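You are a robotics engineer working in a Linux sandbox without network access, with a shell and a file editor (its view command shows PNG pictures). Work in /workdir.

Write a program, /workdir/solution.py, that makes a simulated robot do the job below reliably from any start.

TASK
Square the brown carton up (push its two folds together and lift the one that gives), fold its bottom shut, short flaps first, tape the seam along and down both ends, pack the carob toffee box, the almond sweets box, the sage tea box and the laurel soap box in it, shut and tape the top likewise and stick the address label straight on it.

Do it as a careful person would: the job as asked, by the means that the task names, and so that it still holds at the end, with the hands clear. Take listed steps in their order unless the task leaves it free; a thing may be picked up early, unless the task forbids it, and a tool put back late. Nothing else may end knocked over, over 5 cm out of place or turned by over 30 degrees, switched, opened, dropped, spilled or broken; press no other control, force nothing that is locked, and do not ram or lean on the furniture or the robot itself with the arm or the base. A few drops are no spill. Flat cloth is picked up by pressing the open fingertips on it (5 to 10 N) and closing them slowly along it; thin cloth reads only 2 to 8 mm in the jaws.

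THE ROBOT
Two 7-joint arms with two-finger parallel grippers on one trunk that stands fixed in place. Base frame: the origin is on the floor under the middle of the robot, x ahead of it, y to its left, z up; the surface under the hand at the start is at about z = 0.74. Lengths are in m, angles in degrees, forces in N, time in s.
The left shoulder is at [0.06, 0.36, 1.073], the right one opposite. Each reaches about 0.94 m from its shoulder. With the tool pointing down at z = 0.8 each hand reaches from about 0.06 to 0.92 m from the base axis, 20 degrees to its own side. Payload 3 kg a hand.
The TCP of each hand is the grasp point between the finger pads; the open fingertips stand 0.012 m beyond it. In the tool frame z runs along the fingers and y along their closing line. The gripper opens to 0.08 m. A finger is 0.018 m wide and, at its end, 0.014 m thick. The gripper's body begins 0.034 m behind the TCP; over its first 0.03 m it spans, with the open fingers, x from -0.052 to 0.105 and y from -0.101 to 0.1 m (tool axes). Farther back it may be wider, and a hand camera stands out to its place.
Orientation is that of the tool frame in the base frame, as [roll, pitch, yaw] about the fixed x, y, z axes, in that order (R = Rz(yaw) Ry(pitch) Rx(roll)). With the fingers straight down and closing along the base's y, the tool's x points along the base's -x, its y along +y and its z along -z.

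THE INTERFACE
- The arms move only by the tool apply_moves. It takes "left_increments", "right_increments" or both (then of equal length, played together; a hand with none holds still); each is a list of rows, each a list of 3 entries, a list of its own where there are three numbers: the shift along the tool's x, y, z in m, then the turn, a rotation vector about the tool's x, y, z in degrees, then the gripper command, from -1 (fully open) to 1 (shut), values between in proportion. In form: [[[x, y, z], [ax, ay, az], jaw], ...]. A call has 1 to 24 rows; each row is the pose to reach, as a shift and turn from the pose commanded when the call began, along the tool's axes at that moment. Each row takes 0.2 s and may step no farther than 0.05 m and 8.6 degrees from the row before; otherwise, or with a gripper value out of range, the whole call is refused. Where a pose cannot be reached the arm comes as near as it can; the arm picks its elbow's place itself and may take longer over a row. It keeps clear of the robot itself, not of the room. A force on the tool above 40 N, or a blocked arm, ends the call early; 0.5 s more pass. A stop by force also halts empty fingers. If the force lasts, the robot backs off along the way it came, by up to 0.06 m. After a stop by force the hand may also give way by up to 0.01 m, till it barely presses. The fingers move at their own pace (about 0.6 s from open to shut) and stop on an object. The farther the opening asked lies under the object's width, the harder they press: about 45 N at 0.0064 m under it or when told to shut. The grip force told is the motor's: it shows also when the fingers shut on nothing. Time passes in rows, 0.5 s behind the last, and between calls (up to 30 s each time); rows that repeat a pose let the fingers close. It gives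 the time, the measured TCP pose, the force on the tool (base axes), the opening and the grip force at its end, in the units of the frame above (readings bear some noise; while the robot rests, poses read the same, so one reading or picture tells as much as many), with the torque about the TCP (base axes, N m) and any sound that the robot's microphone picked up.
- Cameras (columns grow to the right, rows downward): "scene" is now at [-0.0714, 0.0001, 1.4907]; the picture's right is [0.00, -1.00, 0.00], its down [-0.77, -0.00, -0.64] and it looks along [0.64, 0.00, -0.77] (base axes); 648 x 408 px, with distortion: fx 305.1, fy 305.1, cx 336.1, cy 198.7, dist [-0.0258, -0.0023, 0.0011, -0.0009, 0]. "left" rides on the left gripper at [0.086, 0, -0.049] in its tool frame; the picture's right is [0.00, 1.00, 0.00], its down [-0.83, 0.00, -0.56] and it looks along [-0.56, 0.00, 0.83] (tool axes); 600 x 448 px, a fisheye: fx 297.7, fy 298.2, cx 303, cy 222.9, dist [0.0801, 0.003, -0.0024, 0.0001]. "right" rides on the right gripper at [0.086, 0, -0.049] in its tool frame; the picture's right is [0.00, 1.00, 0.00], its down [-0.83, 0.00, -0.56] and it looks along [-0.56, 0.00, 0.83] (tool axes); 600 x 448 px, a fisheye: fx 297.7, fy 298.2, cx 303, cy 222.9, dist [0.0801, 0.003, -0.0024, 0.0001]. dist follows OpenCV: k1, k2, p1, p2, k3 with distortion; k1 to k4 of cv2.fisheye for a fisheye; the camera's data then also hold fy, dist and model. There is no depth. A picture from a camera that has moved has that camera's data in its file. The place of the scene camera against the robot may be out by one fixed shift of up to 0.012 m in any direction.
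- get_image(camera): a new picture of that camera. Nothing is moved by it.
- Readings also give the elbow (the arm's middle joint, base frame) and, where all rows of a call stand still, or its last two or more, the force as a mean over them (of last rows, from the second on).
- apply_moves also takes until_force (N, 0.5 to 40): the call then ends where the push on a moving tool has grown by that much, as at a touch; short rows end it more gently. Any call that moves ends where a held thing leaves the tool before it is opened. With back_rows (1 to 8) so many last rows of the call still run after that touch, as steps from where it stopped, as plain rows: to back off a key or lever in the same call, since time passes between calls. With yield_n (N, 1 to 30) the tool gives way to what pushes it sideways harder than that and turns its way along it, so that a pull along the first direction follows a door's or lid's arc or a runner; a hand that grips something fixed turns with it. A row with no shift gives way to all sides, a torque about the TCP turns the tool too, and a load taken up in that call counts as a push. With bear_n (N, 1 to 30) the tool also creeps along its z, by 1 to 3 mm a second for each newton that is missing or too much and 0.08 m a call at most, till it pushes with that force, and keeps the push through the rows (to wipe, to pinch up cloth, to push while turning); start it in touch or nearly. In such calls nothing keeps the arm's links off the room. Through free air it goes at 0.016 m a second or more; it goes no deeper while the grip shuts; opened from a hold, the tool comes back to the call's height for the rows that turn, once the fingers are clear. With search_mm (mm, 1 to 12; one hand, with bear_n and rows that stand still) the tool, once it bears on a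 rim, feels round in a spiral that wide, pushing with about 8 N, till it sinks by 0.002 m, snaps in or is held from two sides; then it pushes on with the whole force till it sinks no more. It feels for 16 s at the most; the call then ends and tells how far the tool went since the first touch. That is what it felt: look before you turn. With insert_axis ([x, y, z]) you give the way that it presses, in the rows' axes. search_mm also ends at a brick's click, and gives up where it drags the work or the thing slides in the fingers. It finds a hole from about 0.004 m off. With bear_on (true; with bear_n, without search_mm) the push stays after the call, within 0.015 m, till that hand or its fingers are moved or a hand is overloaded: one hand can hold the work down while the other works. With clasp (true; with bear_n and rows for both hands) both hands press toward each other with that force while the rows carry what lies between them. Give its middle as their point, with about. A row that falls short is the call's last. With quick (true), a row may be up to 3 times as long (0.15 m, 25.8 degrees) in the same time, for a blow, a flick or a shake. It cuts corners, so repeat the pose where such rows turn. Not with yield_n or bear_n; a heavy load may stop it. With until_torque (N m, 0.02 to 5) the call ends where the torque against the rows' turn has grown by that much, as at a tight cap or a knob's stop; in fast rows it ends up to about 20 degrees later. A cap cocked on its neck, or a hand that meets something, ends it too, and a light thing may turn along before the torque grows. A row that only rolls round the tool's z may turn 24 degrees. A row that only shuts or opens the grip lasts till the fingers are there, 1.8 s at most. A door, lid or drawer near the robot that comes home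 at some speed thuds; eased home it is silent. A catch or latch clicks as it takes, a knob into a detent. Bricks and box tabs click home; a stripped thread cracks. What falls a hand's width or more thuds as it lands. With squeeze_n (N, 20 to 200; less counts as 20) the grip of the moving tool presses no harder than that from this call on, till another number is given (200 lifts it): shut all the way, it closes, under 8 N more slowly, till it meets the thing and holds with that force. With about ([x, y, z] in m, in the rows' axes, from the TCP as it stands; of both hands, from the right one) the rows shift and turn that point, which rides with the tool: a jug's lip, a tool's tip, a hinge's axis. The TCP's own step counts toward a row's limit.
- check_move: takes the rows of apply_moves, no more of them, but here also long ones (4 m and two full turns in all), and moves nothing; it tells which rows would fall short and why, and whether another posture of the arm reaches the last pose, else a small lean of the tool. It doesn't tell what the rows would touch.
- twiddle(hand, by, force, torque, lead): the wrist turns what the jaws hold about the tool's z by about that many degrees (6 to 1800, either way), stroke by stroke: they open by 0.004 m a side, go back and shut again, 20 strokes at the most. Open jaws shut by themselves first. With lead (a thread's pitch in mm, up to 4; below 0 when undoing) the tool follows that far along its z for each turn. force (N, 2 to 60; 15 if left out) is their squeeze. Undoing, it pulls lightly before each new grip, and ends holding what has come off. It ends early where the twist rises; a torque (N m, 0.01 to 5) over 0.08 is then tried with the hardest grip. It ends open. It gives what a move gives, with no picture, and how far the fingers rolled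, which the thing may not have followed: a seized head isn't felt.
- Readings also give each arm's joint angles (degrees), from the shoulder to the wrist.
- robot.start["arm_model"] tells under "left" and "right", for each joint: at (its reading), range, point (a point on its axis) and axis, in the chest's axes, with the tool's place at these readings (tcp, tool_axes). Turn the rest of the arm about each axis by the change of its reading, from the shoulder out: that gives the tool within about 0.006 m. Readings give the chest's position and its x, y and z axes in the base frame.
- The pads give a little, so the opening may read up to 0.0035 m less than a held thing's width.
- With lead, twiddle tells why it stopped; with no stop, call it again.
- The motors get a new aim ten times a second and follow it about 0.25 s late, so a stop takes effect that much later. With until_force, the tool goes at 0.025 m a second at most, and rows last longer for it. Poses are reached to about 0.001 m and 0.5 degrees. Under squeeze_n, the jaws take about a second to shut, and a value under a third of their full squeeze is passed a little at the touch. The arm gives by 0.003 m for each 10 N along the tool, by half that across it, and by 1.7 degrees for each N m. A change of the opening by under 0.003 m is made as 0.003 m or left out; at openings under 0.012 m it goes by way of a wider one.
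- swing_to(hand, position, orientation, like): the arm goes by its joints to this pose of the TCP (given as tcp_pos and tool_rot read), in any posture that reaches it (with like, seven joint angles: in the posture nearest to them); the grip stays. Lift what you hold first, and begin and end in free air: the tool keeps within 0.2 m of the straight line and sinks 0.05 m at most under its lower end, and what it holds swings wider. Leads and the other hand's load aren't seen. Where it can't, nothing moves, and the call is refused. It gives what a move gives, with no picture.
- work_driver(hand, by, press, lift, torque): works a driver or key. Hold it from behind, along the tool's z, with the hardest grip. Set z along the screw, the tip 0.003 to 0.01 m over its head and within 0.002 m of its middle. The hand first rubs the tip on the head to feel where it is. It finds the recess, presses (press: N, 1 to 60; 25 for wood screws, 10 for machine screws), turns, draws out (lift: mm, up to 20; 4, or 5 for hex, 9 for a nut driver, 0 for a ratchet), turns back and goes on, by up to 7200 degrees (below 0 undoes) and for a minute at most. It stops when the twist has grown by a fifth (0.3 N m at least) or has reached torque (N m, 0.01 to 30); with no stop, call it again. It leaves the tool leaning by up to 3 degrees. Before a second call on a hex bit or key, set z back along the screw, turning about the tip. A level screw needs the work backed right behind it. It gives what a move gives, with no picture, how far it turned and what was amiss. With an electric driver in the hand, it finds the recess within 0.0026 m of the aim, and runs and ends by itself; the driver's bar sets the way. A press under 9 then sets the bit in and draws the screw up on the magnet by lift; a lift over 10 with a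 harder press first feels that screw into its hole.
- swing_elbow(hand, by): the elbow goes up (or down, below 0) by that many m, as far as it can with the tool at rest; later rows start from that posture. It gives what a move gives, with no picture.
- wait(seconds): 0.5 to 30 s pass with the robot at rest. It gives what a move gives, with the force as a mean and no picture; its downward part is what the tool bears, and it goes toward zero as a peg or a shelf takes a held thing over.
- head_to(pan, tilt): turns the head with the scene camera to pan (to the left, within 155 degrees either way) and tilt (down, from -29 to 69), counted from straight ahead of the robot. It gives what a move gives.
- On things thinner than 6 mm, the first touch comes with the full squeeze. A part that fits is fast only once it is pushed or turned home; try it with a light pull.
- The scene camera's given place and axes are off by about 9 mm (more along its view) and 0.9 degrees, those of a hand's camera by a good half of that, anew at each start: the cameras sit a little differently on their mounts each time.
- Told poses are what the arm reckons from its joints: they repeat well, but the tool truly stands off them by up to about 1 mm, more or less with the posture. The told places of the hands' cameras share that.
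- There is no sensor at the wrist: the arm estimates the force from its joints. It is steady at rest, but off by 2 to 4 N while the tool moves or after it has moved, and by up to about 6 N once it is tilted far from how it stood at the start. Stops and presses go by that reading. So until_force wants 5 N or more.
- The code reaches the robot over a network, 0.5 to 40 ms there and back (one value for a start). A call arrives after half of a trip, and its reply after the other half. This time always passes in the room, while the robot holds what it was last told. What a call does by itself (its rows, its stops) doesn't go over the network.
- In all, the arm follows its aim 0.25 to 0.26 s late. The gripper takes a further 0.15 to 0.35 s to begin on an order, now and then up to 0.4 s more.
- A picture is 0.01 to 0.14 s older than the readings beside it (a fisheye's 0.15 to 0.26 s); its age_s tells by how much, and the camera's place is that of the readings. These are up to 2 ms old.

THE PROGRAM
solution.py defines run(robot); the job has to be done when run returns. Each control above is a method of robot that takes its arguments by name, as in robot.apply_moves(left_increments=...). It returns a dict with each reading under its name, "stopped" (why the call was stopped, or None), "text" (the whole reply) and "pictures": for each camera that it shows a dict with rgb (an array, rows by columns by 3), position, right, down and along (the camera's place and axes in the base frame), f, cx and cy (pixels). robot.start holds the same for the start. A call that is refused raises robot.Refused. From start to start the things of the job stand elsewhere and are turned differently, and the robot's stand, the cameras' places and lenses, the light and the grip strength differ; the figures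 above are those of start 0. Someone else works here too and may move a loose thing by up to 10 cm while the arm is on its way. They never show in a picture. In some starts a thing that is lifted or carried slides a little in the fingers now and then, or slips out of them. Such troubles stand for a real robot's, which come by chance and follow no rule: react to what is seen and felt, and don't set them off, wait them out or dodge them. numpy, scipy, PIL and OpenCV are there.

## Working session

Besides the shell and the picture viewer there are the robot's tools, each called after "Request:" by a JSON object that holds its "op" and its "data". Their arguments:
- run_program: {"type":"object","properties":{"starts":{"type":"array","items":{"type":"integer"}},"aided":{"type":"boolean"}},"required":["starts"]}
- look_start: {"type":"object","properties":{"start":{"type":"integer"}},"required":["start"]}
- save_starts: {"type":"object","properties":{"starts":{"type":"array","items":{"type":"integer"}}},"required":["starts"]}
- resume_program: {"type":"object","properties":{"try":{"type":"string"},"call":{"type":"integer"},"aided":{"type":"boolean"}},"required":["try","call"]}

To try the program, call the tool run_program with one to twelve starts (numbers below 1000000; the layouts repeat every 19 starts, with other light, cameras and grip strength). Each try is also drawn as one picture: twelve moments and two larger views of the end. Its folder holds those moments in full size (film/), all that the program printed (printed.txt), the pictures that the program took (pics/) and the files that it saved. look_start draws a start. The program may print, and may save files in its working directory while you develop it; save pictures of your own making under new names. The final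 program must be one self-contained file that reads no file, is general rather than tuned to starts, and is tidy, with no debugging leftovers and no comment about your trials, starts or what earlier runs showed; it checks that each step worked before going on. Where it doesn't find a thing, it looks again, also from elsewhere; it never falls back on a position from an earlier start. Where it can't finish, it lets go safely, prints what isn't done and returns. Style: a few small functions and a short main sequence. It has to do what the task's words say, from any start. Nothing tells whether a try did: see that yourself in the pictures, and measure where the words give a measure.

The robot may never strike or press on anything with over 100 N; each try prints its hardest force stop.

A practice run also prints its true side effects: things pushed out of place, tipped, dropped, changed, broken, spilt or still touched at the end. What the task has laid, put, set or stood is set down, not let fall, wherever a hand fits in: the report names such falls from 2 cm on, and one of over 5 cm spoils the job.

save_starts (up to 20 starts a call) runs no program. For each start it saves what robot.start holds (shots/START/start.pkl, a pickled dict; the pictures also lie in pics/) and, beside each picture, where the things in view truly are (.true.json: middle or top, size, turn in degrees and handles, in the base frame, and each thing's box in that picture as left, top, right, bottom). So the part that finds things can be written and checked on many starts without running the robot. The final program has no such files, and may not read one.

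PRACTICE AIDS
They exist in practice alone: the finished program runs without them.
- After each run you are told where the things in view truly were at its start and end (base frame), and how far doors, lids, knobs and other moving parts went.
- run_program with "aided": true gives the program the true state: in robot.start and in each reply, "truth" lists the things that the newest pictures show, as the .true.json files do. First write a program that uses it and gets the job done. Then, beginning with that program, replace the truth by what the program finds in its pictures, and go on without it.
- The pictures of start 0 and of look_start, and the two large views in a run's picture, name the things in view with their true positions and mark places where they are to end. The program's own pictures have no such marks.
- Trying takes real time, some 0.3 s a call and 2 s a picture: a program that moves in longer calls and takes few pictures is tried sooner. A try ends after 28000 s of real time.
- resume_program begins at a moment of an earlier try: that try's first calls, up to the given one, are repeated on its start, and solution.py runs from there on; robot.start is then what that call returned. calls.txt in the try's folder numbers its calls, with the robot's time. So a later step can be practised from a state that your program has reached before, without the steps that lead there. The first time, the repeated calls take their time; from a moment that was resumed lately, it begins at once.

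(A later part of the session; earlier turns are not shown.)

```bash
cd /workdir && cat src/job.py
```

```text
CARRY = 0.97
BOTTOM_UP, TOP_UP = partial(standing, ON_FLAPS, 0), partial(standing, ON_BOTTOM, 90)
UPRIGHT, SPLAYED, CREASED = (90, 0, 0, 0, 0), (90, -48, 0, -48, 0), (90, -46, 30, -46, 30)
HALF_SHUT, FOLDED, SHUT = (90, -46, 55, -46, 55), (90, 44, 86, 44, 86), (90, 90, 90, 90, 90)


def set_down(scene, steps, jaw, height, force):
    """Lowers what a hand holds till it stands, and lets go of it."""
    arms, hand = scene.arms, scene.holder
    arms.play(steps[:-1])
    arms.glide(hand, CREEP, steps[-1][hand], until_force=force)
    scene.hold()
    arms.play(releasing(hand, arms.aimed[hand], jaw, height))
    arms.settle()


def put_on_table(scene):
    """Puts the held box or tape gun at its place."""
    name, hand = scene.held, scene.holder
    scene.places[name] = scene.homes[name]
    grips = box_grips(scene.places[name]) if name in BOXES else [scene.places[name] @ GRIP]
    courses = [lowering(hand, hovering(grip, -0.001), CARRY) for grip in grips]
    set_down(scene, courses[scene.arms.ready(*courses)], 0.078 if name in BOXES else 0.05, 0.9, 10)
    scene.find(name, scene.view(hand))


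def let_go(scene):
    """After a mishap the hands back off and put down what they still hold."""
    if scene.held in scene.homes and scene.arms.width(scene.holder) < 0.012:
        scene.hold()
    scene.arms.back_off(scene.holder)
    if scene.held in scene.homes:
        put_on_table(scene)
    scene.arms.withdraw()


def insist(step, scene, *given):
    """Makes a step, and makes it again after a mishap."""
    for tries in range(4):
        try:
            if tries:
                let_go(scene)
            return step(scene, *given)
        except Failed as trouble:
            print(trouble)
    raise GivenUp


def free_box(scene, name):
    """Slides a box away from whatever leaves the hand no room to take it."""
    arms = scene.arms
    for _ in range(3):
        if grip_room(blocks_without(arms, name), scene.places[name]) > 0.008:
            return
        shift, yaws = choose_nudge(arms, scene.table, name, scene.places[name])
        ways = [(hand, yaw) for hand in HANDS for yaw in yaws]
        hand, yaw = ways[scene.at_thing(name, lambda: [nudging(hand, scene.places[name], shift, yaw) for hand, yaw in ways])]
        arms.play(nudging(hand, scene.places[name], shift, yaw))
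        arms.settle()
        scene.find(name, scene.view(hand))


def take_box(scene, name, goal):
    """Picks a box up, if possible so that the hand can go straight on to a goal."""
    def picking(hand, k):
        grip = box_grips(scene.places[name])[k]
        return grasping(hand, grip, 0.078) + lifting(hand, grip, CARRY)

    arms = scene.arms
    if name not in arms.blocks:
        scene.find(name)
    free_box(scene, name)
    ways = [(hand, k, lowering(hand, goal, CARRY)) for hand in HANDS for k in (0, 1)]
    direct = [(hand, k, rest) for hand, k, rest in ways if arms.plan(picking(hand, k) + rest, [name, "carton"])[0] > 0]
    ways = direct or [(hand, k, []) for hand, k, rest in ways if arms.plan(rest, [name, "carton"])[0] > 0]
    check(ways, f"no hand can bring the {name} to its place")
    hand, k, _ = ways[scene.at_thing(name, lambda: [picking(hand, k) + rest for hand, k, rest in ways])]
    arms.play(picking(hand, k)[:-2], squeeze_n=20)
    check(abs(arms.width(hand) - BOXES[name][1]) < 0.006, f"the {name} is not in the hand")
    scene.hold(name, hand)
    scene.homes[name] = scene.places[name]
    arms.play(picking(hand, k)[-2:])


def park_box(scene, name):
    spots = parking_spots(scene.arms, scene.table, name, scene.needed, scene.bench)
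    spot = next((B for B in spots[:30] if scene.arms.plan(lowering("left", box_grips(B)[1], CARRY), [name])[0] > 0), None)
    check(spot is not None, f"there is no room for the {name}")
    take_box(scene, name, box_grips(spot)[1])
    scene.homes[name] = spot
    put_on_table(scene)


def clear_boxes(scene):
    """Parks the boxes that stand where the carton or the hands are to go."""
    blocks = scene.arms.blocks
    for name in sorted(set(BOXES) & set(blocks), key=lambda name: -grip_room(blocks_without(scene.arms, name), scene.places[name])):
        if clearance(scene.needed, blocks[name]) < 0.012:
            insist(park_box, scene, name)


def work(scene, courses, *states, goal=None, play=Arms.play):
    """Goes through one of some courses on the carton, then looks whether it is in one of the states that this leads to or as it was."""
    clear_boxes(scene)
    steps = scene.at_carton(courses)
    before = scene.shape, scene.angles
    scene.expect(scene.carton, before, *states)
    play(scene.arms, steps)
    scene.arms.settle()
    scene.expect(scene.carton if goal is None else goal, *states, before)
    scene.look()


def look_around(scene):
    scene.survey()
    scene.calibrate()
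    scene.survey()


def choose_places(scene):
    """The weaker the jaws, the farther the tape gun has to lean back to press on a wall without prying them open."""
    arms = scene.arms
    arms.play(way("right", EASY, arms.aimed["right"], jaw=0), squeeze_n=200)
    arms.settle()
    lean = np.interp(arms.reading["right_gripper_force"], [24, 28, 33], [-32, -22, 0])
    scene.bench, scene.lean = choose_bench(arms, scene.table, scene.places, lean)


def lay_out(scene):
    """Makes room, and drags the flat carton to where both hands can work on it."""
    arms = scene.arms
    goal, route = choose_opening(arms, scene.table, scene.carton, scene.bench), []
    for _ in range(7):
        if len(route) < 2 or not close(scene.carton, route[0], 0.03, 10):
            route = [scene.carton] if close(scene.carton, goal, 0.012, 4) else choose_route(arms, scene.table, scene.carton, goal)
            scene.needed = needed_room(route, scene.bench)
        if len(route) == 1:
            return
        route = route[1:]
        work(scene, lambda: drags(scene.carton, route[0]), (lying, [2]), goal=route[0])
    raise Failed("the carton does not follow the hands")


def roll(arms, steps):
    """Rolls the carton over, with the hands as much closer together as it takes to feel a firm hold."""
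    def squeeze():
        return (arms.force("right") - arms.force("left")) @ line / 2

    line = unit(steps[3]["right"][:3, 3] - steps[3]["left"][:3, 3])
    arms.play(steps[:3])
    rest = squeeze()
    arms.play(steps[3:4])
    closer = np.clip((13 + rest - squeeze()) / 4000, 0, 0.004) * line
    arms.play([{**step, "left": shifted(step["left"], closer), "right": shifted(step["right"], -closer)} for step in steps[3:]])


def rim(scene):
    return at_level(scene.carton, BOTTOM_RIM if scene.shape is BOTTOM_UP else TOP_RIM)


def bring_to_bench(scene):
    for _ in range(3):
        if close(scene.carton, scene.bench, 0.012, 4) and abs(scene.angles[0] - 90) < 5:
            return
        work(scene, lambda: [both(carrying, rim(scene), at_level(scene.bench, rim(scene)[2, 3]))], (scene.shape, UPRIGHT),
             goal=scene.bench, play=partial(Arms.play, squeeze_n=20))
    raise Failed("the carton does not follow the hands")


def square_up(scene):
    """Opens the flat carton into a tube and stands that bottom up."""
    for _ in range(7):
        if scene.shape is BOTTOM_UP:
            return bring_to_bench(scene)
        if scene.angles[0] < 15:
            work(scene, lambda: [opening(scene.carton)], (lying, [24]), (lying, [50]))
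        elif scene.angles[0] < 63:
            work(scene, lambda: [overbending(scene.carton, scene.angles[0])], (lying, [76]), (lying, [50]))
        else:
            work(scene, lambda: standing_up(scene.carton, scene.angles[0]), (BOTTOM_UP, UPRIGHT), play=roll)
    raise Failed("the carton does not stay square")


def turn_over(scene):
    for _ in range(5):
        if scene.shape is TOP_UP:
            return bring_to_bench(scene)
        quarter = int(scene.shape is on_end)
        state, goal = [((on_end, ()), scene.bench @ pose(-0.035 * X)), ((TOP_UP, UPRIGHT), scene.bench)][quarter]
        work(scene, lambda: turning_over(scene.carton, scene.bench, quarter), state, goal=goal, play=roll)
    raise Failed("the carton does not turn over")


def splay(scene):
    work(scene, lambda: [both(splaying, rim(scene))], (scene.shape, SPLAYED))
    check(max(scene.angles[1::2]) < -30, "the long flaps do not stay out of the way")


def fold_short_flaps(scene):
    if scene.shape is BOTTOM_UP:
        work(scene, lambda: [both(creasing, rim(scene))], (scene.shape, CREASED))
    work(scene, lambda: [both(short_folding, rim(scene), 0.014 if scene.shape is BOTTOM_UP else 0.005)], (scene.shape, HALF_SHUT))
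    check(min(scene.angles[2::2]) > 35 and abs(scene.angles[0] - 90) < 8, "the short flaps do not stay folded")


def fold_long_flaps(scene):
    work(scene, lambda: [long_folding(rim(scene), 96 if scene.shape is BOTTOM_UP else 91)], (scene.shape, FOLDED))
    check(min(scene.angles[1::2]) > 25, "the long flaps do not stay folded")


class Strip:
    """Leads the tape gun over the carton and feels with its roller where the walls and the top really are."""

    def __init__(self, arms, C, lean, grip):
        self.arms, self.C, self.lean, self.grip, self.rest = arms, C, lean, grip, None

    def play(self, *stages):
        for stage in stages:
            self.arms.play(taping(self.C, self.lean, self.grip)[stage])

    def roller(self):
        return placed(self.arms.aimed["right"] @ np.linalg.inv(self.grip), ROLLER)

    def senses(self):
        return np.r_[self.arms.force("right") / 1.5, np.array(self.arms.reading["right_torque"]) / 0.12, self.arms.width("right")]

    def push(self, normal):
        """The push on the roller, from force and torque; weak jaws that give way to it count as more of it."""
        normal, change = self.C[:3, :3] @ normal, self.senses() - self.rest
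        each = np.r_[normal / 1.5, np.cross(self.roller() - self.arms.aimed["right"][:3, 3], normal) / 0.12]
        return change[:6] @ each / (each @ each) + 4000 * change[6]

    def feel(self, step, done, place):
        """Steps on till something is felt, and takes the roller to be at a place along that way then."""
        for _ in range(20):
            if done():
                axis = np.abs(unit(step))
                self.C = self.C @ pose(axis * (placed(np.linalg.inv(self.C), self.roller()) - place))
                return
            self.arms.play(way("right", CREEP, shifted(self.arms.aimed["right"], self.C[:3, :3] @ step)))
        raise Failed("the tape gun does not meet the carton")

    def press(self, normal, stage):
        """Presses the roller on an end and rolls along that, then presses harder till tape is heard to come off the roll."""
        self.rest = self.senses()
        self.feel(-0.002 * normal, lambda: self.push(normal) > 6.5, 0.11 * normal)
        self.arms.heard = ""
        self.play(stage)
        if "rip" not in self.arms.heard:
            self.feel(-0.002 * normal, lambda: "rip" in self.arms.heard or self.push(normal) > 12, 0.11 * normal)
        return "rip" in self.arms.heard

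    def lay(self):
        height = self.C[2, 3]
        self.play("near", "before")
        check(self.press(-X, "up"), "the tape does not stick")
        self.play("rim")
        self.feel(0.004 * Z, lambda: self.push(-X) < 3.5, 0.015)
        self.play("onto")
        self.rest = self.senses()
        self.feel(-0.0015 * Z, lambda: self.push(Z) > 6, 0.0115)
        longer = self.C[2, 3] - height
        self.C, self.grip = self.C @ pose([np.sin(np.radians(10 - self.lean)) * longer, 0, -longer]), pose(-longer * X) @ self.grip
        self.play("start", "along", "over")
        down = self.press(X, "down")
        self.play("cut", "away")
        check(down, "the tape does not go down the end")


def take_gun(scene):
    arms = scene.arms
    if "tape gun" not in arms.blocks:
        scene.find("tape gun")
    scene.at_thing("tape gun", lambda: [taking_gun(scene.places["tape gun"])])
    steps = taking_gun(scene.places["tape gun"])
    arms.play(steps[:-2], squeeze_n=200)
    check(0.018 < arms.width("right") < 0.026, "the tape gun is not in the hand")
    scene.hold("tape gun", "right", GRIP)
    scene.homes.setdefault("tape gun", scene.places["tape gun"])
    arms.play(steps[-2:])


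def tape(scene):
    take_gun(scene)
    scene.at_carton(lambda: [sum(taping(rim(scene), scene.lean, scene.grip).values(), [])])
    Strip(scene.arms, rim(scene), scene.lean, scene.grip).lay()
    scene.expect(scene.carton, (scene.shape, SHUT), (scene.shape, FOLDED))
    scene.arms.settle()
    scene.look()
    check(min(scene.angles[1::2]) > 80, "the tape does not hold the flaps down")


def return_gun(scene):
    if not scene.held:
        scene.find("tape gun")
        if close(scene.places["tape gun"], scene.homes["tape gun"], 0.045, 25):
            return
        take_gun(scene)
    put_on_table(scene)


def pack_box(scene, name, end, under):
    def course():
        goal = at_level(scene.carton, max(0.8, TABLE + 0.01 + under + BOXES[name][2])) @ pose([end * 0.042, 0, 0], aim(-Z, -end * X))
        return lowering(scene.holder or "left", goal, CARRY)

    if name not in scene.arms.blocks:
        scene.find(name)
    if (np.abs(placed(np.linalg.inv(scene.carton), scene.places[name][:3, 3])[:2]) < [LONG, WIDE]).all():
        return scene.arms.blocks.pop(name)
    take_box(scene, name, course()[-1]["left"])
    set_down(scene, scene.at_carton(lambda: [course()]), 0.062, CARRY, 25)


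def pack(scene):
    scene.arms.withdraw()
    stacks = {1: 0, -1: 0}
    for name, end in zip(BOXES, (1, -1, 1, -1)):
        insist(pack_box, scene, name, end, stacks[end])
        stacks[end] += BOXES[name][2]


def take_label(scene):
    arms = scene.arms
    grips = [grip for grip in LABEL_GRIPS if any(arms.plan(sticking(F, grip), ["carton"])[0] > 0 for F in label_spots(scene.carton))]
    check(grips, "the hands cannot bring the label to the carton")
    grip = grips[scene.at_thing("label", lambda: [peeling(scene.places["label"], grip) for grip in grips])]
    arms.play(peeling(scene.places["label"], grip), squeeze_n=20)
    scene.hold("address label", "left", grip)


def stick_label(scene):
    if not scene.held:
        take_label(scene)
    steps = scene.at_carton(lambda: [sticking(F, scene.grip) for F in label_spots(scene.carton)])
    scene.arms.play(steps)
    scene.hold()
    scene.arms.settle()
    scene.look()
    view = scene.view("right")
    found = [(F, match_label(view, F)) for F in label_spots(scene.carton)]
    check(any(L is not None and close(L, F, 0.025, 6) for F, L in found), "the label does not sit straight on the carton")


STEPS = [look_around, choose_places, lay_out, square_up, splay, fold_short_flaps, fold_long_flaps, tape, return_gun, turn_over,
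         splay, pack, fold_short_flaps, fold_long_flaps, tape, return_gun, stick_label]
```

```bash
cd /workdir && cat src/motion.py src/reach.py src/arms.py
```

```text
from functools import partial, reduce
from itertools import chain, groupby

import cv2
import numpy as np
from scipy.spatial.transform import Rotation

HANDS = ("left", "right")
SIDE = {"left": -1, "right": 1}
X, Y, Z = np.eye(3)
TABLE = 0.74
TIP, FINGER = 0.012, 0.009
LONG, WIDE, HIGH, FLAP, CARD = 0.102, 0.077, 0.091, 0.075, 0.004


class Failed(Exception):
    """A step of the job did not work."""


class GivenUp(Exception):
    """A step of the job did not work however often it was tried."""


def check(worked, trouble):
    if not worked:
        raise Failed(trouble)


def other_hand(hand):
    return HANDS[hand == "left"]


def unit(v):
    v = np.asarray(v, float)
    return v / np.linalg.norm(v)


def turn(axis, degrees):
    return Rotation.from_rotvec(unit(axis) * np.radians(degrees)).as_matrix()


def pose(position, rotation=None):
    T = np.eye(4)
    T[:3, 3] = position
    if rotation is not None:
        T[:3, :3] = rotation
    return T


def level(x, y, z, yaw):
    return pose([x, y, z], turn(Z, yaw))


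def bearing(v):
    return np.degrees(np.arctan2(v[1], v[0]))


def aim(fingers, camera):
    """Tool rotation with the fingers along one direction and the camera toward another."""
    z = unit(fingers)
    x = unit(np.asarray(camera, float) - z * np.dot(camera, z))
    return np.column_stack([x, np.cross(z, x), z])


def shifted(T, shift):
    return pose(T[:3, 3] + shift, T[:3, :3])


def turned(T, point, axis, degrees):
    R = turn(axis, degrees)
    return pose(point + R @ (T[:3, 3] - point), R @ T[:3, :3])


def tool_at(point, R, offset=(0, 0, TIP)):
    """Pose that brings a point of the tool (the fingertips, if not given) to a place."""
    return pose(np.asarray(point, float) - R @ np.asarray(offset, float), R)


def gap(A, B):
    """Distance in m and angle in degrees between two poses."""
    angle = Rotation.from_matrix(A[:3, :3].T @ B[:3, :3]).magnitude()
    return np.linalg.norm(A[:3, 3] - B[:3, 3]), np.degrees(angle)


def close(A, B, distance, angle):
    return all(np.less(gap(A, B), (distance, angle)))


def blend(A, B, share):
    spin = Rotation.from_matrix(A[:3, :3].T @ B[:3, :3]).as_rotvec()
    return pose(A[:3, 3] + share * (B[:3, 3] - A[:3, 3]),
                A[:3, :3] @ Rotation.from_rotvec(spin * share).as_matrix())


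def leg(A, B, count):
    return [blend(A, B, (k + 1) / count) for k in range(count)]


def placed(T, points):
    return np.asarray(points, float) @ T[:3, :3].T + T[:3, 3]


def clearance(balls, blocks):
    """Least distance of balls (x, y, z, radius along the last axis) from blocks (pose, half sizes)."""
    least = np.full(balls.shape[:-2], 1.0)
    for place, half in blocks:
        over = np.abs((balls[..., :3] - place[:3, 3]) @ place[:3, :3]) - half
        distance = np.linalg.norm(np.maximum(over, 0), axis=-1) + np.minimum(over.max(-1), 0)
        least = np.minimum(least, (distance - balls[..., 3]).min(-1))
    return least


def apart(one, other):
    """Least distance between two sets of balls."""
    distance = np.linalg.norm(one[..., :, None, :3] - other[..., None, :, :3], axis=-1)
    return (distance - one[..., :, None, 3] - other[..., None, :, 3]).min((-1, -2))


HAND_BALLS = np.array([[0, y, -0.058, 0.03] for y in (-0.072, -0.025, 0.025, 0.072)]
                      + [[0, -0.072, -0.085, 0.03], [0, 0.072, -0.085, 0.03], [0, -0.07, -0.13, 0.028],
                         [-0.032, 0, -0.061, 0.025], [0.094, 0, -0.064, 0.023], [0, -0.03, -0.008, 0.02], [0, 0.03, -0.008, 0.02]])
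WRIST_BALLS = np.array([[0, 0, -0.24, 0.052], [0, 0, -0.185, 0.05], [0, 0, -0.13, 0.047]])
ROOM = [(pose([0.6, 0, TABLE - 0.1]), np.array([0.4, 1.0, 0.1])), (pose([-0.15, 0, 1.0]), np.array([0.1, 0.15, 0.6]))]


def carried(balls, p, R):
    """Balls given in the tool's frame, for many tool poses."""
    centres = p[:, None] + balls[:, :3] @ R.transpose(0, 2, 1)
    return np.concatenate([centres, np.broadcast_to(balls[:, 3:], (len(p), len(balls), 1))], -1)


class Linkage:
    """Kinematics of one arm, for many postures at once."""

    def __init__(self, start, hand):
        model = start["arm_model"][hand]
        chest = pose(start["chest position"], np.array(start["chest axes"]).T)
        self.zero = np.array(model["at"], float)
        self.limits = np.array(model["range"], float).T
        self.axes = np.array([unit(chest[:3, :3] @ a) for a in model["axis"]])
        self.points = np.array(model["point"]) @ chest[:3, :3].T + chest[:3, 3]
        self.tool = chest @ pose(model["tcp"], Rotation.from_matrix(np.array(model["tool_axes"]).T).as_matrix())
        self.cross = np.array([np.cross(np.eye(3), a) for a in self.axes])
        self.side = SIDE[hand]
        self.load = HAND_BALLS

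    def forward(self, q):
        """Tool position, tool rotation, and each joint's axis and point."""
        angle = np.radians(q - self.zero)[..., None, None]
        spins = np.eye(3) + np.sin(angle) * self.cross + (1 - np.cos(angle)) * (self.cross @ self.cross)
        R, t, axes, points = np.tile(np.eye(3), (len(q), 1, 1)), np.zeros((len(q), 3)), [], []
        for i in range(7):
            axes.append(R @ self.axes[i])
            points.append(R @ self.points[i] + t)
            R = R @ spins[:, i]
            t = points[-1] - R @ self.points[i]
        return R @ self.tool[:3, 3] + t, R @ self.tool[:3, :3], np.stack(axes, 1), np.stack(points, 1)

    def toward(self, q, T, rounds):
        """Least joint motion toward a tool pose, as the arm makes it; also what is left of the way."""
        for _ in range(rounds):
            p, R, axes, points = self.forward(q)
            miss = np.hstack([T[:3, 3] - p, Rotation.from_matrix(T[:3, :3] @ R.transpose(0, 2, 1)).as_rotvec()])
            J = np.concatenate([np.cross(axes, p[:, None] - points), axes], 2)
            step = J @ np.linalg.solve(J.transpose(0, 2, 1) @ J + 1e-4 * np.eye(6), miss[..., None])
            step = np.degrees(step[..., 0])
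            q = np.clip(q + step * np.minimum(1, 15 / (np.abs(step).max(1, keepdims=True) + 1e-9)), *self.limits)
        return q, np.linalg.norm(miss * [1, 1, 1, 0.2, 0.2, 0.2], axis=1)

    def balls(self, q):
        """Balls that wrap the arm (the first 13), the hand and its load."""
        p, R, axes, points = self.forward(q.reshape(-1, 7))
        shoulder, elbow, wrist = points[:, 1], points[:, 3], points[:, 4]
        bulge = 0.065 * self.side * axes[:, 5]
        parts = [(shoulder + s * axes[:, 1], 0.07) for s in (-0.07, 0.07)] + [(shoulder + s * (elbow - shoulder), 0.08) for s in (0.33, 0.67, 1)]
        parts += [(elbow + s * (wrist - elbow), 0.065) for s in (0.25, 0.5, 1)]
        parts += [(elbow + s * (wrist - elbow) + bulge, 0.05) for s in (0.75, 1)]
        arm = np.stack([np.column_stack([c, np.full(len(p), r)]) for c, r in parts], 1)
        return np.concatenate([arm, carried(np.vstack([WRIST_BALLS, self.load]), p, R)], 1).reshape(*q.shape[:-1], -1, 4)

    def clear(self, q, blocks):
        """Mark for the room left around postures: above 0 is safe, 1 is ample."""
        balls = self.balls(q)
        arm, hand = balls[..., :13, :], balls[..., 13:, :]
        return np.min([clearance(arm, ROOM + blocks) / 0.04, clearance(hand, blocks) / 0.02, apart(arm[..., :5, :], hand) / 0.03], 0)

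    def follow(self, q, path, blocks):
        """Postures at a path's poses from each first posture, and a mark for each."""
        track, mark = [q], np.ones(len(q))
        for A, B in zip(path, path[1:]):
            distance, angle = gap(A, B)
            count = int(np.ceil(max(distance / 0.03, angle / 6) - 1e-3))
            for i in range(count):
                before, T = q, blend(A, B, (i + 1) / count)
                q, miss = self.toward(q, T, 3)
                late = (miss > 0.0005) & (mark > 0)
                if late.any():
                    q[late], miss[late] = self.toward(q[late], T, 4)
                room = np.minimum(q - self.limits[0], self.limits[1] - q).min(1)
                mark = np.min([mark, (room - 1) / 15, 1 - miss / 0.002, self.clear(q, blocks), 2 - np.abs(q - before).max(1) / 18], 0)
            track.append(q)
        return np.stack(track, 1), mark

    def postures(self, T, count=150):
        """Postures of all kinds that put the tool at a pose."""
        low, high = [-100, -50, -100, 60, -160, 0, -205], [100, 70, 100, 165, 160, 130, 115]
        q, miss = self.toward(np.random.default_rng(0).uniform(low, high, (count, 7)), T, 30)
        q = q[(miss <= max(0.001, miss.min())) & ((np.abs(q[:, 2]) < 120) | (miss == miss.min()))]
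        return q[np.unique(np.round(q / [20, 999, 20, 999, 60, 999, 90]), axis=0, return_index=True)[1]]

    def raised(self, T):
        """The pose above another from which a swing cannot bring the hand or its load down on anything."""
        wide = (np.linalg.norm(self.load[:, :2], axis=1) + self.load[:, 3]).max()
        out = (T[:3, 3] - 0.2 * T[:3, 2] - self.points[1]) * (X + Y)
        return shifted(T, max(0.0, 1.02 + wide - T[2, 3]) * Z + max(0.0, 0.33 - np.linalg.norm(out)) * unit(out))

    def options(self, now, here, path, blocks, passed, anew):
        """Ways to the start of a path (straight, overhead, then swings) and tracks along it, with marks and costs."""
        first = path[0]
        up, over = self.raised(here), self.raised(first)
        ways, marks = self.follow(now[None], [here] + leg(here, first, 14), blocks)
        costs = np.zeros(1)
        if anew:
            rise, risen = self.follow(now[None], [here] + leg(here, up, 3), blocks)
            high, mark = self.follow(rise[:, -1], [up] + leg(up, over, 8) + leg(over, first, 3), blocks)
            q = self.postures(first)
            down, lowered = self.follow(q, [first] + leg(first, over, 3), blocks)
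            across = rise[0, -1] + np.linspace(0, 1, 9)[1:-1, None] * (down[:, -1:] - rise[0, -1])
            swung = np.concatenate([np.repeat(rise, len(q), 0), across, down[:, ::-1]], 1)
            ways, marks = np.vstack([ways, np.hstack([rise, high[:, 1:]]), swung]), np.r_[marks, np.minimum(np.r_[mark, lowered], risen)]
            costs = np.r_[0, 0.03, 0.12 + 0.0003 * np.abs(q - now).sum(1)]
        tracks, followed = self.follow(ways[:, -1], path, blocks)
        marks = np.min([marks, followed, self.clear(ways[:, 1:], blocks + passed).min(1)], 0)
        elbows = self.forward(tracks.reshape(-1, 7))[3][:, 3, 2].reshape(len(tracks), -1)
        return ways, tracks, marks, costs + 0.001 * np.abs(tracks[:, 0, 2]) + 3 * np.maximum(0, 1.22 - elbows.min(1))


def starts(steps):
    return {h: step[h] for step in steps[::-1] for h in HANDS if h in step}


class Arms:
    """Moves the hands through courses: lists of steps, each with base-frame poses, a pace and jaw openings."""

    def __init__(self, robot):
        self.robot = robot
        self.reading = robot.wait(seconds=0.5)
        self.aimed = {h: self.at(h) for h in HANDS}
        self.opening = {h: 0.08 for h in HANDS}
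        self.links = {h: Linkage(robot.start, h) for h in HANDS}
        self.blocks = {}
        self.heard = ""
        self.top_pace = FAST

    def at(self, hand):
        R = Rotation.from_euler("xyz", self.reading[hand + "_tool_rot"], degrees=True)
        return pose(self.reading[hand + "_tcp_pos"], R.as_matrix())

    def width(self, hand):
        return self.reading[hand + "_gripper_width"]

    def force(self, hand):
        return np.array(self.reading[hand + "_force"])

    def joints(self, hand):
        return np.array(self.reading[hand + "_joint angles"])

    def rows(self, hand, path):
        jaw = float(np.clip(1 - self.opening[hand] / 0.04, -1, 1))
        steps = np.linalg.inv(self.aimed[hand]) @ np.array(path)
        return [[s[:3, 3].tolist(), Rotation.from_matrix(s[:3, :3]).as_rotvec(degrees=True).tolist(), jaw] for s in steps]

    def fill(self, steps, pace):
        """Cuts the legs between steps into rows."""
        paths = {h: [self.aimed[h]] for h in HANDS if any(h in step for step in steps)}
        for step in steps:
            gaps = [gap(paths[h][-1], step[h]) for h in paths if h in step]
            count = int(np.ceil(max(1e-3, *(max(d / pace, a / min(8, 500 * pace)) for d, a in gaps))))
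            for h, path in paths.items():
                path += leg(path[-1], step.get(h, path[-1]), count)
        return {h: path[1:] for h, path in paths.items()}

    def move(self, paths, **given):
        """One call of rows; gives the reason why it did not go through, if any."""
        self.reading = self.robot.apply_moves(**{h + "_increments": self.rows(h, path) for h, path in paths.items()}, **given)
        self.heard += self.reading.get("heard") or ""
        gaps = np.array([gap(self.at(h), path[-1]) for h, path in paths.items()])
        stopped = self.reading["stopped"] or ("fell short" if (gaps > [0.018, 6]).any() else None)
        self.aimed.update({h: self.at(h) for h in HANDS} if stopped else {h: path[-1] for h, path in paths.items()})
        return stopped

    def play(self, steps, **given):
        """Goes through a course, which has to go through."""
        for (pace, jaws), alike in groupby(steps, lambda step: (step["pace"], step["jaws"])):
            self.opening.update(jaws)
            paths = self.fill(list(alike), min(pace, self.top_pace))
            for first in range(0, len(next(iter(paths.values()))), 24):
                stopped = self.move({h: path[first:first + 24] for h, path in paths.items()}, **given)
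                if stopped:
                    raise Failed(f"a move was stopped ({stopped})")

    def settle(self):
        """Waits till the hands, which touch nothing, stand still, and counts on from where they are."""
        self.reading = self.robot.wait(seconds=0.5)
        self.aimed = {h: self.at(h) for h in HANDS}

    def options(self, hand, steps, touched, anew):
        """A hand's best ways into a course."""
        link, given = self.links[hand], [step[hand] for step in steps if hand in step]
        path = [given[0] if given else self.aimed[hand]]
        for step in steps:
            path.append(step.get(hand, path[-1]))
        blocks, passed = ([b for name, some in self.blocks.items() if (name in touched) == which for b in some] for which in (False, True))
        ways, tracks, marks, costs = link.options(self.joints(hand), self.aimed[hand], path[1:], blocks, passed, given and anew)
        keep = np.argsort(costs - np.minimum(marks, 0.6))[:24]
        return dict(kinds=keep, postures=ways[keep, -4], ways=link.balls(ways[keep]), tracks=link.balls(tracks[keep]),
                    marks=marks[keep] if given else np.ones(1), costs=costs[keep])

    def plan(self, steps, touched=(), margin=0, anew=True):
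        """Worth of a course (above 0 if it is safe), and how and in which order the hands get to its start."""
        left, right = (self.options(h, steps, touched, anew) for h in HANDS)
        lw, rw = left["ways"][:, None], right["ways"][None]
        orders = [np.minimum(apart(lw[:, :, 1:], rw[:, :, :1]), apart(lw[:, :, -1:], rw[:, :, 1:])).min(-1),
                  np.minimum(apart(lw[:, :, :1], rw[:, :, 1:]), apart(lw[:, :, 1:], rw[:, :, -1:])).min(-1)]
        between = np.minimum(apart(left["tracks"][:, None], right["tracks"][None]).min(-1) + 0.01, np.max(orders, 0)) / 0.04
        marks = np.minimum(np.minimum.outer(left["marks"], right["marks"]), between) - margin
        worth = np.where(marks > 0, 3 + np.minimum(marks, 0.5) + 0.15 * marks - np.add.outer(left["costs"], right["costs"]), marks)
        i, j = np.unravel_index(worth.argmax(), worth.shape)
        entries = [(h, found["kinds"][k], found["postures"][k]) for h, found, k in zip(HANDS, (left, right), (i, j))]
        ease = [min(order[i, j], 0.02) + 0.015 * (kind > 1) + 0.01 * order[i, j] for order, (_, kind, _) in zip(orders, entries)]
        return worth[i, j], entries if ease[0] >= ease[1] else entries[::-1]

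    def poised(self, steps, touched):
        """Whether the hands are about at the start of a course, in postures that can follow all of it."""
        return all(close(self.aimed[h], T, 0.02, 8) for h, T in starts(steps).items()) and self.plan(steps, touched, -0.16, False)[0] > 0

    def ready(self, *courses, touched=()):
        """Brings the hands to the start of the best of some courses, in postures that can follow all of it; tells which that is."""
        for attempt in range(4):
            plans = [self.plan(steps, touched, -0.05 * attempt) for steps in courses]
            best = int(np.argmax([worth for worth, _ in plans]))
            first = starts(courses[best])
            if plans[best][0] > 0 and all(self.enter(h, first[h], kind, q) for h, kind, q in plans[best][1] if h in first):
                self.settle()
                return best
            self.withdraw(attempt)
        raise Failed("the arms find no way to their next place")

    def enter(self, hand, T, kind, posture):
        """Takes a hand to a pose: straight (kind 0), overhead (1) or by a swing into a posture."""
        up, over = (self.links[hand].raised(end) for end in (self.aimed[hand], T))
        if kind > 1:
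            self.play(way(hand, FAST, up))
            angles = Rotation.from_matrix(over[:3, :3]).as_euler("xyz", degrees=True)
            try:
                self.reading = self.robot.swing_to(hand=hand, position=over[:3, 3].tolist(), orientation=angles.tolist(), like=posture.tolist())
            except self.robot.Refused:
                return False
            self.aimed[hand] = self.at(hand)
        self.play(way(hand, FAST, *([up, over, T] if kind == 1 else [T])))
        return True

    def glide(self, hand, pace, *poses, **given):
        """Moves a hand, which may stop short."""
        path = self.fill(way(hand, pace, *poses), min(pace, self.top_pace))[hand]
        any(self.move({hand: path[first:first + 24]}, **given) for first in range(0, len(path), 24))

    def back_off(self, holding=None):
        """Empty hands open, and hands that are low down go back and up."""
        self.opening.update({h: max(self.opening[h], 0.03) for h in HANDS if h != holding})
        for h in HANDS:
            T = self.aimed[h]
            back = T @ pose(-0.03 * Z * (T[2, 2] < -0.3 and h != holding))
            self.glide(h, EASY, T, T, T, *([back, hovering(back, 0.08)] if T[2, 3] < 0.97 else []))
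        self.settle()

    def withdraw(self, variant=0):
        """Both hands go up and out to their own sides, as far as they can without turning."""
        for h in sorted(HANDS, key=lambda h: -SIDE[h] * self.aimed[h][1, 3]):
            link, here, other = self.links[h], self.aimed[h], other_hand(h)
            up = link.raised(here)
            side = pose([0.52 - 0.05 * (variant % 2), -SIDE[h] * (0.4 - 0.06 * variant), up[2, 3] + 0.02 * variant], up[:3, :3])
            for path in ([up, side], [blend(here, up, 0.4), side], [up, blend(up, side, 0.5)], [up]):
                track, mark = link.follow(self.joints(h)[None], [here] + [T for A, B in zip([here] + path, path) for T in leg(A, B, 4)], [])
                if mark[0] > -0.2 and apart(link.balls(track[0, 2:]), self.links[other].balls(self.joints(other))).min() > 0:
                    self.glide(h, FAST, *path)
                    break
```

```bash
cd /workdir && cat src/strokes.py
```

```text
FAST, BRISK, EASY, SLOW, CREEP = 0.04, 0.025, 0.015, 0.008, 0.004


def way(hand, pace, *poses, jaw=None):
    """Steps of one hand; the pace is in m a row."""
    return [{hand: T, "pace": pace, "jaws": {} if jaw is None else {hand: jaw}} for T in poses]


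def both(stroke, *given):
    """Steps of a stroke that the two hands make together."""
    return joined(*(stroke(hand, *given) for hand in HANDS))


def joined(one, other):
    return [{**a, **b, "jaws": {**a["jaws"], **b["jaws"]}} for a, b in zip(one, other)]


def leaning(C, point, out, tilt, edge=0):
    """Fingertips at a point of a frame, the wrist leaning toward the camera's side."""
    R = aim(-Z * np.cos(np.radians(tilt)) - out * np.sin(np.radians(tilt)), out)
    return C @ tool_at(point, R, (edge, 0, TIP))


def hovering(T, high):
    return shifted(T, high * Z)


def grasping(hand, T, jaw):
    return way(hand, FAST, hovering(T, 0.09), jaw=jaw) + way(hand, EASY, hovering(T, 0.05)) + way(hand, 0.007, T) + way(hand, 0.007, T, jaw=0)


def box_grips(B):
    return [B @ pose(0.001 * Z, aim(-Z, sign * X)) for sign in (1, -1)]


def nudging(hand, B, shift, yaw):
    """Fingertips press on a box and slide it."""
    held = tool_at(B[:3, 3] - 0.002 * Z, aim(-Z, turn(Z, yaw)[:, 0]))
    return (way(hand, FAST, hovering(held, 0.09), jaw=0.012) + way(hand, EASY, hovering(held, 0.02)) + way(hand, CREEP, held)
            + way(hand, SLOW, shifted(held, shift)) + way(hand, EASY, shifted(held, shift + 0.09 * Z)))


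def lifting(hand, T, height):
    return way(hand, 0.01, hovering(T, 0.04)) + way(hand, BRISK, hovering(T, height - T[2, 3]))


def lowering(hand, T, height):
    return way(hand, BRISK, hovering(T, height - T[2, 3]), hovering(T, 0.04)) + way(hand, CREEP, T)


def releasing(hand, T, jaw, height):
    return way(hand, EASY, T, jaw=jaw) + way(hand, 0.012, hovering(T, 0.05)) + way(hand, BRISK, hovering(T, height - T[2, 3]))


def dragging(hand, F, G, askew=0):
    """Fingertips press on the flat carton and take it from one pose to another."""
    middle = placed(F, 0.075 * X)
    across = level(*middle, askew - 90 - bearing((np.linalg.inv(F) @ G)[:, 0]) / 2)
    held = leaning(across, [SIDE[hand] * 0.08, 0, 0.007], SIDE[hand] * X, 5)
    track = [T @ np.linalg.inv(F) @ held for T in leg(F, G, 4)]
    return (way(hand, FAST, hovering(held, 0.14), jaw=0.03) + way(hand, BRISK, hovering(held, 0.04)) + way(hand, CREEP, held)
            + way(hand, 0.012, *track) + way(hand, EASY, hovering(track[-1], 0.03)) + way(hand, FAST, hovering(track[-1], 0.14)))


def backing(F, tilt, back=0.0, height=0.0):
    """The left fingers stand behind the fold that stays on the table."""
    return leaning(F, [-0.102 - back, 0, height + 0.0023 + 0.018 * np.sin(np.radians(tilt))], -X, tilt, -FINGER)


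def free_fold(angle, push, height):
    return np.array([0.102 + 0.15 * np.cos(np.radians(angle)) - push, 0, height + 0.15 * np.sin(np.radians(angle))])


def opening(F):
    """The hands push the two folds together, and the right one takes its fold up."""
    def step(pace, angle, push, tilt, back=0.0, height=0.0):
        right = leaning(F, free_fold(angle, push, height - 0.003), -X, np.interp(angle, [10, 40], [7, 0]), FINGER)
        return joined(way("left", pace, backing(F, tilt, back, height), jaw=0.04), way("right", pace, right, jaw=0.04))
    rise = [(2, 0, 5), (2, 0.016, 5), (5, 0.021, 5), (8, 0.021, 5), (12, 0.018, 5), (17, 0.013, 5), (25, 0.009, 5), (35, 0.006, 8),
            (50, 0.004, 20), (65, 0.002, 23), (78, 0.002, 23), (60, -0.008, 23), (45, -0.02, 23)]
    return (step(FAST, 2, -0.015, 5, 0.015, 0.12) + step(BRISK, 2, -0.015, 5, 0.015, 0.04) + step(SLOW, 2, -0.015, 5, 0.015)
            + sum((step(0.006, *given) for given in rise), []) + way("right", BRISK, leaning(F, free_fold(45, -0.04, 0.1), -X, 0)))


def straddling(F, angle, push, press, tilt=15, width=0.04):
    """The right fingers astride the free fold: the outer one pushes it, the inner one holds it down."""
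    t, k = np.radians([angle, tilt])
    edge = 0.002 * np.sin(t) if angle < 90 else 0.004 / np.tan(t / 2) - 0.002
    across = width / np.cos(k) if angle < 90 - tilt else width * np.sin(t + k) / np.sin(t)
    R = aim([-np.sin(k), 0, -np.cos(k)], -Y)
    return F @ tool_at(free_fold(angle, push + across - edge, 0.008 - press), R, (0, width / 2, TIP))


def overbending(F, angle):
    """Bends the carton's creases well past square, so that it rests about square."""
    first = straddling(F, angle, -0.015, -0.002)
    arc = [(angle, 0.002, 0, 0), (65, 0.004, 0, 0), (78, 0.004, 0.002, 0), (85, 0.004, 0.005, 0.004), (92, 0.003, 0.006, 0.016), (98, 0.002, 0.006, 0.04)]
    arc = arc[:1] + [given for given in arc[1:] if given[0] > angle]
    last = straddling(F, 79, 0, 0.001)
    return (joined(way("left", FAST, backing(F, 23, 0.01, 0.1), jaw=0.04), way("right", FAST, hovering(first, 0.08), jaw=0.04))
            + joined(way("left", SLOW, backing(F, 23, 0.01), *(backing(F, 23, given[3]) for given in arc)),
                     way("right", SLOW, first, *(straddling(F, *given[:3]) for given in arc)))
            + way("left", FAST, backing(F, 0, 0.11, 0.2)) + way("right", SLOW, *(straddling(F, a, 0, 0.004) for a in (110, 122, 132)))
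            + way("right", 0.007, *(straddling(F, a, 0, 0.003) for a in (120, 105, 90)), last, last @ pose(-0.02 * Z)) + way("right", FAST, last @ pose(-0.12 * Z)))


def rolling_over(hand, A, B, half, lean, tilt=35):
    """The hands clasp two walls and roll the carton a quarter turn about the line between them, which goes from one pose to another."""
    def clasp(F, lean, spare, lift):
        T = leaning(np.eye(4), [SIDE[hand] * (half + spare), 0, 0], SIDE[hand] * X, tilt, -FINGER)
        return shifted(F, lift * Z) @ turned(T, np.zeros(3), X, lean)
    top = max(A[2, 3], B[2, 3]) + 0.045
    arc = [clasp(F, lean - 15 * k, -0.003, top - F[2, 3]) for k, F in enumerate([A] + leg(A, B, 6))]
    end = lean - 90
    return (way(hand, FAST, clasp(A, 0.7 * lean, 0.055, 0.17), clasp(A, lean, 0.045, 0.03), jaw=0.042) + way(hand, 0.01, clasp(A, lean, 0.025, 0))
            + way(hand, CREEP, clasp(A, lean, -0.003, 0)) + way(hand, EASY, *arc, clasp(B, end, -0.003, 0.015))
            + way(hand, CREEP, clasp(B, end, -0.003, 0)) + way(hand, 0.006, clasp(B, end, 0.02, 0.003)) + way(hand, FAST, clasp(B, 0.7 * end, 0.055, 0.17)))


def tipping(hand, A, edge, lever, lean):
    """The knobs on the backs of the hands clasp the long walls at a pose, turn the carton in the air and roll it down over its lowest edge."""
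    def clasp(F, lean, spare=-0.002, lift=0):
        R = turn(Y, lean) @ turn(X, -15 * g) @ aim(-Z, g * Y)
        return hovering(F, lift) @ tool_at([0, g * (0.079 + spare), 0], R, (-0.052, 0, -0.045))

    g, top = SIDE[hand], TABLE + np.linalg.norm(lever) + 0.012
    arc = [edge @ pose(turn(Y, -a) @ lever) for a in (70, 80, 90)]
    flight = [at_level(F, top) for F in [A] + leg(A, arc[0], 5)]
    poses = [clasp(F, lean - a) for F, a in zip(flight + arc, (0, 14, 28, 42, 56, 70, 70, 60, 48))]
    return (way(hand, FAST, clasp(at_level(A, 1.05), lean / 2, 0.04), clasp(A, lean, 0.03, 0.03), jaw=0.012) + way(hand, 0.01, clasp(A, lean, 0.02))
            + way(hand, CREEP, clasp(A, lean)) + way(hand, 0.012, *poses[:6]) + way(hand, 0.006, *poses[6:], clasp(arc[2], lean - 48, 0.02, 0.005))
            + way(hand, FAST, clasp(at_level(arc[2], 1.05), lean - 48, 0.04)))


def on_long_flap(hand, C, angle, inside, radius=0.056):
    """Fingertips on the inner or outer face of the hand's long flap, which stands at an angle from upright."""
    g, a, face = SIDE[hand], np.radians(angle), -0.002 if inside else 0.002
    point = [0, g * (WIDE - radius * np.sin(a) + face * np.cos(a)), radius * np.cos(a) + face * np.sin(a)]
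    tilt = np.interp(angle, [-40, 40, 70], [10, 25, 40]) if hand == "right" else 10
    return leaning(C, point, g * Y, tilt, FINGER if inside or angle > 90 - tilt else -FINGER)


def splaying(hand, C):
    """Bends the long flaps outward, out of the way."""
    arc = [on_long_flap(hand, C, a, True) for a in (18, 0, -25, -50, -75, -100)]
    return way(hand, FAST, hovering(arc[0], 0.07), jaw=0.012) + way(hand, EASY, *arc, hovering(arc[-1], 0.13))


def creasing(hand, C, jaw=0.07):
    """One finger starts a short flap off; the other stands against the flap's side edge, so that the tube cannot fold up."""
    g = SIDE[hand]
    R = turn(Z, 13) @ aim(-Z, g * X)
    tips = [(-0.02, 0.01, 0.12), (-0.02, 0.01, 0.051), (-0.004, 0.01, 0.051), (0, 0, 0.051), (0.01, 0, 0.051), (0.03, 0, 0.044), (0.045, 0, 0.026),
            (0.05, 0, 0.016), (0.04, 0.004, 0.05), (0.02, 0.006, 0.12)]
    poses = [C @ tool_at([g * (LONG - u), g * (0.004 + spare), h], R, (-FINGER, jaw / 2, TIP)) for u, spare, h in tips]
    return way(hand, FAST, poses[0], jaw=jaw) + way(hand, 0.012, *poses[1:])


def short_folding(hand, C, dip):
    g = SIDE[hand]
    tips = [(-0.02, 0.12, -8), (-0.02, 0.051, -8), (0.01, 0.051, 0), (0.03, 0.044, 2), (0.044, 0.026, 4), (0.052, 0.002, 5),
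            (0.052, -dip, 5), (0.048, 0.1, 3)]
    poses = [leaning(C, [g * (LONG - u), 0, h], g * X, tilt, -FINGER) for u, h, tilt in tips]
    return way(hand, FAST, poses[0], jaw=0.03) + way(hand, EASY, *poses[1:6]) + way(hand, 0.005, poses[6]) + way(hand, EASY, poses[7])


def long_folding(C, last=96):
    """The right hand brings its long flap over the short ones that the left holds down; then the left folds its own."""
    def sweep(hand):
        edge = [(WIDE + FLAP * np.sin(a), FLAP * np.cos(a) - 0.019) for a in np.radians([75, 60, 45, 30, 15])]
        rise = [leaning(C, [0, SIDE[hand] * n, h], SIDE[hand] * Y, 10, -FINGER) for n, h in edge]
        fold = [on_long_flap(hand, C, a, False, r) for a, r in ((10, 0.056), (40, 0.055), (70, 0.048), (last, 0.042))]
        return [hovering(rise[0], 0.11)] + rise + fold + [shifted(fold[-1], 0.11 * Z + 0.05 * SIDE[hand] * C[:3, 1])]
    right, left = sweep("right"), sweep("left")
    hold = [leaning(C, [0, n, h], -Y, 0) for n, h in ((-0.045, 0.12), (-0.045, 0.05), (-0.045, -0.004), (-0.057, 0.05))]
    return (way("right", FAST, right[0], jaw=0.012) + way("left", FAST, hold[0], jaw=0.08) + way("left", EASY, *hold[1:3]) + way("right", EASY, *right[1:9])
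            + way("left", EASY, hold[3], left[0]) + way("right", EASY, right[9]) + way("left", EASY, *left[1:10], jaw=0.012)
            + joined(way("left", EASY, left[10]), way("right", EASY, right[10])))


ROLLER = np.array([0.142, -0.049, 0])
GRIP = pose([-0.024, -0.017, 0.004], aim(turn(Y, -6) @ -Z, -X))


def taking_gun(G):
    """The right hand looks at the tape gun from above, then takes its handle with a fingertip up against the roll, which braces the grip."""
    above, behind, braced = (G @ pose(shift) @ GRIP for shift in ([0.06, 0, 0.17], -0.011 * X, 0.004 * X))
    return (way("right", FAST, above, jaw=0.06) + grasping("right", behind, 0.06)[:3] + way("right", 0.002, braced, jaw=0.03)
            + way("right", CREEP, braced, jaw=0) + lifting("right", braced, 0.97))


def gunning(C, grip, pace, *places):
    """Steps with the gun's roller at places (along the seam, above it, forward lean of the handle)."""
    spins = [turn(Y, lean) @ np.column_stack([-Z, -X, Y]) for _, _, lean in places]
    return way("right", pace, *(C @ pose([s, 0, h] - R @ ROLLER, R) @ grip for (s, h, _), R in zip(places, spins)))


def taping(C, lean, grip=GRIP):
    """The stages of laying a strip up one end, along the seam and down the other end, while the left hand holds the carton."""
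    def left(pace, s, *places):
        return way("left", pace, *(leaning(C, [s, n, h], turn(Z, 30) @ -X, 18, FINGER) for n, h in places), jaw=0.07)

    roll = partial(gunning, C, grip)
    return dict(
        near=left(EASY, 0.065, (0, 0.12), (0, 0.02)) + left(0.005, 0.065, (0, -0.006)) + roll(EASY, (-0.145, 0.1, lean / 3), (-0.145, -0.01, lean), (-0.14, -0.052, lean)),
        before=roll(CREEP, (-0.13, -0.052, lean)),
        up=roll(0.003, (-0.11, -0.026, lean)),
        rim=roll(0.006, (-0.11, -0.008, lean)),
        onto=roll(0.006, (-0.11, 0.019, lean), (-0.103, 0.022, lean / 2), (-0.092, 0.021, 0)),
        start=roll(0.006, (-0.07, 0.0105, 0)),
        along=left(BRISK, 0.065, (0, 0.02), (-0.2, 0.05)) + roll(0.01, (0.085, 0.0105, 10)),
        over=left(FAST, -0.065, (-0.2, 0.06), (-0.05, 0.05)) + left(EASY, -0.065, (0, 0.03), (0, 0.01)) + left(CREEP, -0.065, (0, -0.005))
        + roll(0.006, (0.1, 0.01, 30), (0.112, 0.015, 48), (0.122, 0.003, 56), (0.123, -0.012, 56)) + roll(CREEP, (0.121, -0.012, 56)),
        down=roll(0.003, (0.11, -0.04, 56)),
        cut=roll(CREEP, (0.11, -0.056, 56), (0.111, -0.056, 47), (0.113, -0.056, 40)),
        away=roll(EASY, (0.14, -0.052, 38), (0.15, 0.1, 20)) + left(EASY, -0.065, (0, 0.12)))


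def gun_balls(grip=GRIP):
    middles = [(-0.135, -0.017), (-0.09, -0.017), (0.01, 0.009), (0.064, 0.009), (0.037, 0.036), (0.037, -0.018), (0.095, -0.02), (0.128, -0.036)]
    balls = np.array([[x, y, 0, 0.031 if x > 0 else 0.022] for x, y in middles])
    balls[:, :3] = placed(np.linalg.inv(grip), balls[:, :3])
    return np.vstack([HAND_BALLS, balls])


def pinching(hand, C, height=0.053):
    return leaning(C, [SIDE[hand] * LONG, SIDE[hand] * 0.05, height], SIDE[hand] * Y, 10)


def carrying(hand, C, goal):
    """The hands pinch the short flaps, which keeps the tube square, and slide it to a goal."""
    track = [pinching(hand, F) for F in leg(C, goal, int(np.ceil(max(1, gap(C, goal)[1] / 6))))]
    return (way(hand, FAST, pinching(hand, C, 0.13), jaw=0.04) + way(hand, EASY, pinching(hand, C)) + way(hand, EASY, pinching(hand, C), jaw=0)
            + way(hand, 0.011, *track) + way(hand, EASY, track[-1], jaw=0.03) + way(hand, FAST, pinching(hand, goal, 0.13)))


LABEL_GRIPS = [level(0, 0, 0, roll) for roll in (0, 180)]


def slanted(F, grip, *places):
    """Poses of a hand that points down at half a right angle along a frame's x, its jaws one above the other."""
    return [F @ pose([s, 0, h], aim(X - Z, Y)) @ grip for s, h in places]


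def peeling(L, grip):
    """The left hand takes the label by the end that juts out from the feeder and draws it off."""
    poses = slanted(L, grip, (-0.11, 0.1), (-0.08, 0.03), (-0.049, 0.0145), (-0.085, 0.06), (-0.105, 0.15))
    return (way("left", FAST, poses[0], jaw=0.05) + way("left", EASY, poses[1]) + way("left", 0.006, poses[2])
            + way("left", CREEP, *poses[2:4], jaw=0) + way("left", SLOW, poses[4]))


def sticking(F, grip):
    """The left hand trails the label onto a frame; the right presses its far end down, then the rest of it."""
    def tips(s, h):
        return leaning(F, [s, 0, h], turn(Z, 35) @ X, 15, FINGER)

    def dab(s):
        return way("right", EASY, tips(s, 0.02), jaw=0.03) + way("right", CREEP, tips(s, -0.0025)) + way("right", EASY, tips(s, 0.02))

    poses = slanted(F, grip, (-0.016, 0.125), (-0.016, 0.098), (-0.034, 0.069), (-0.046, 0.045), (-0.049, 0.03), (-0.078, 0.027), (-0.088, 0.06))
    return (way("left", EASY, poses[0]) + way("right", FAST, tips(0.1, 0.13), jaw=0.08) + way("left", SLOW, *poses[1:5]) + dab(0.04)[:2]
            + way("left", CREEP, *poses[4:6], jaw=0.014) + way("left", BRISK, poses[6], shifted(poses[6], 0.17 * Y + 0.12 * Z))
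            + dab(0.04)[2:] + dab(0) + dab(-0.04) + way("right", BRISK, tips(0.04, 0.13), jaw=0.08))


def label_spots(C):
    return [at_level(C, TOP_RIM) @ pose([0, n, 0.002]) for n in (0.036, -0.036)]
```

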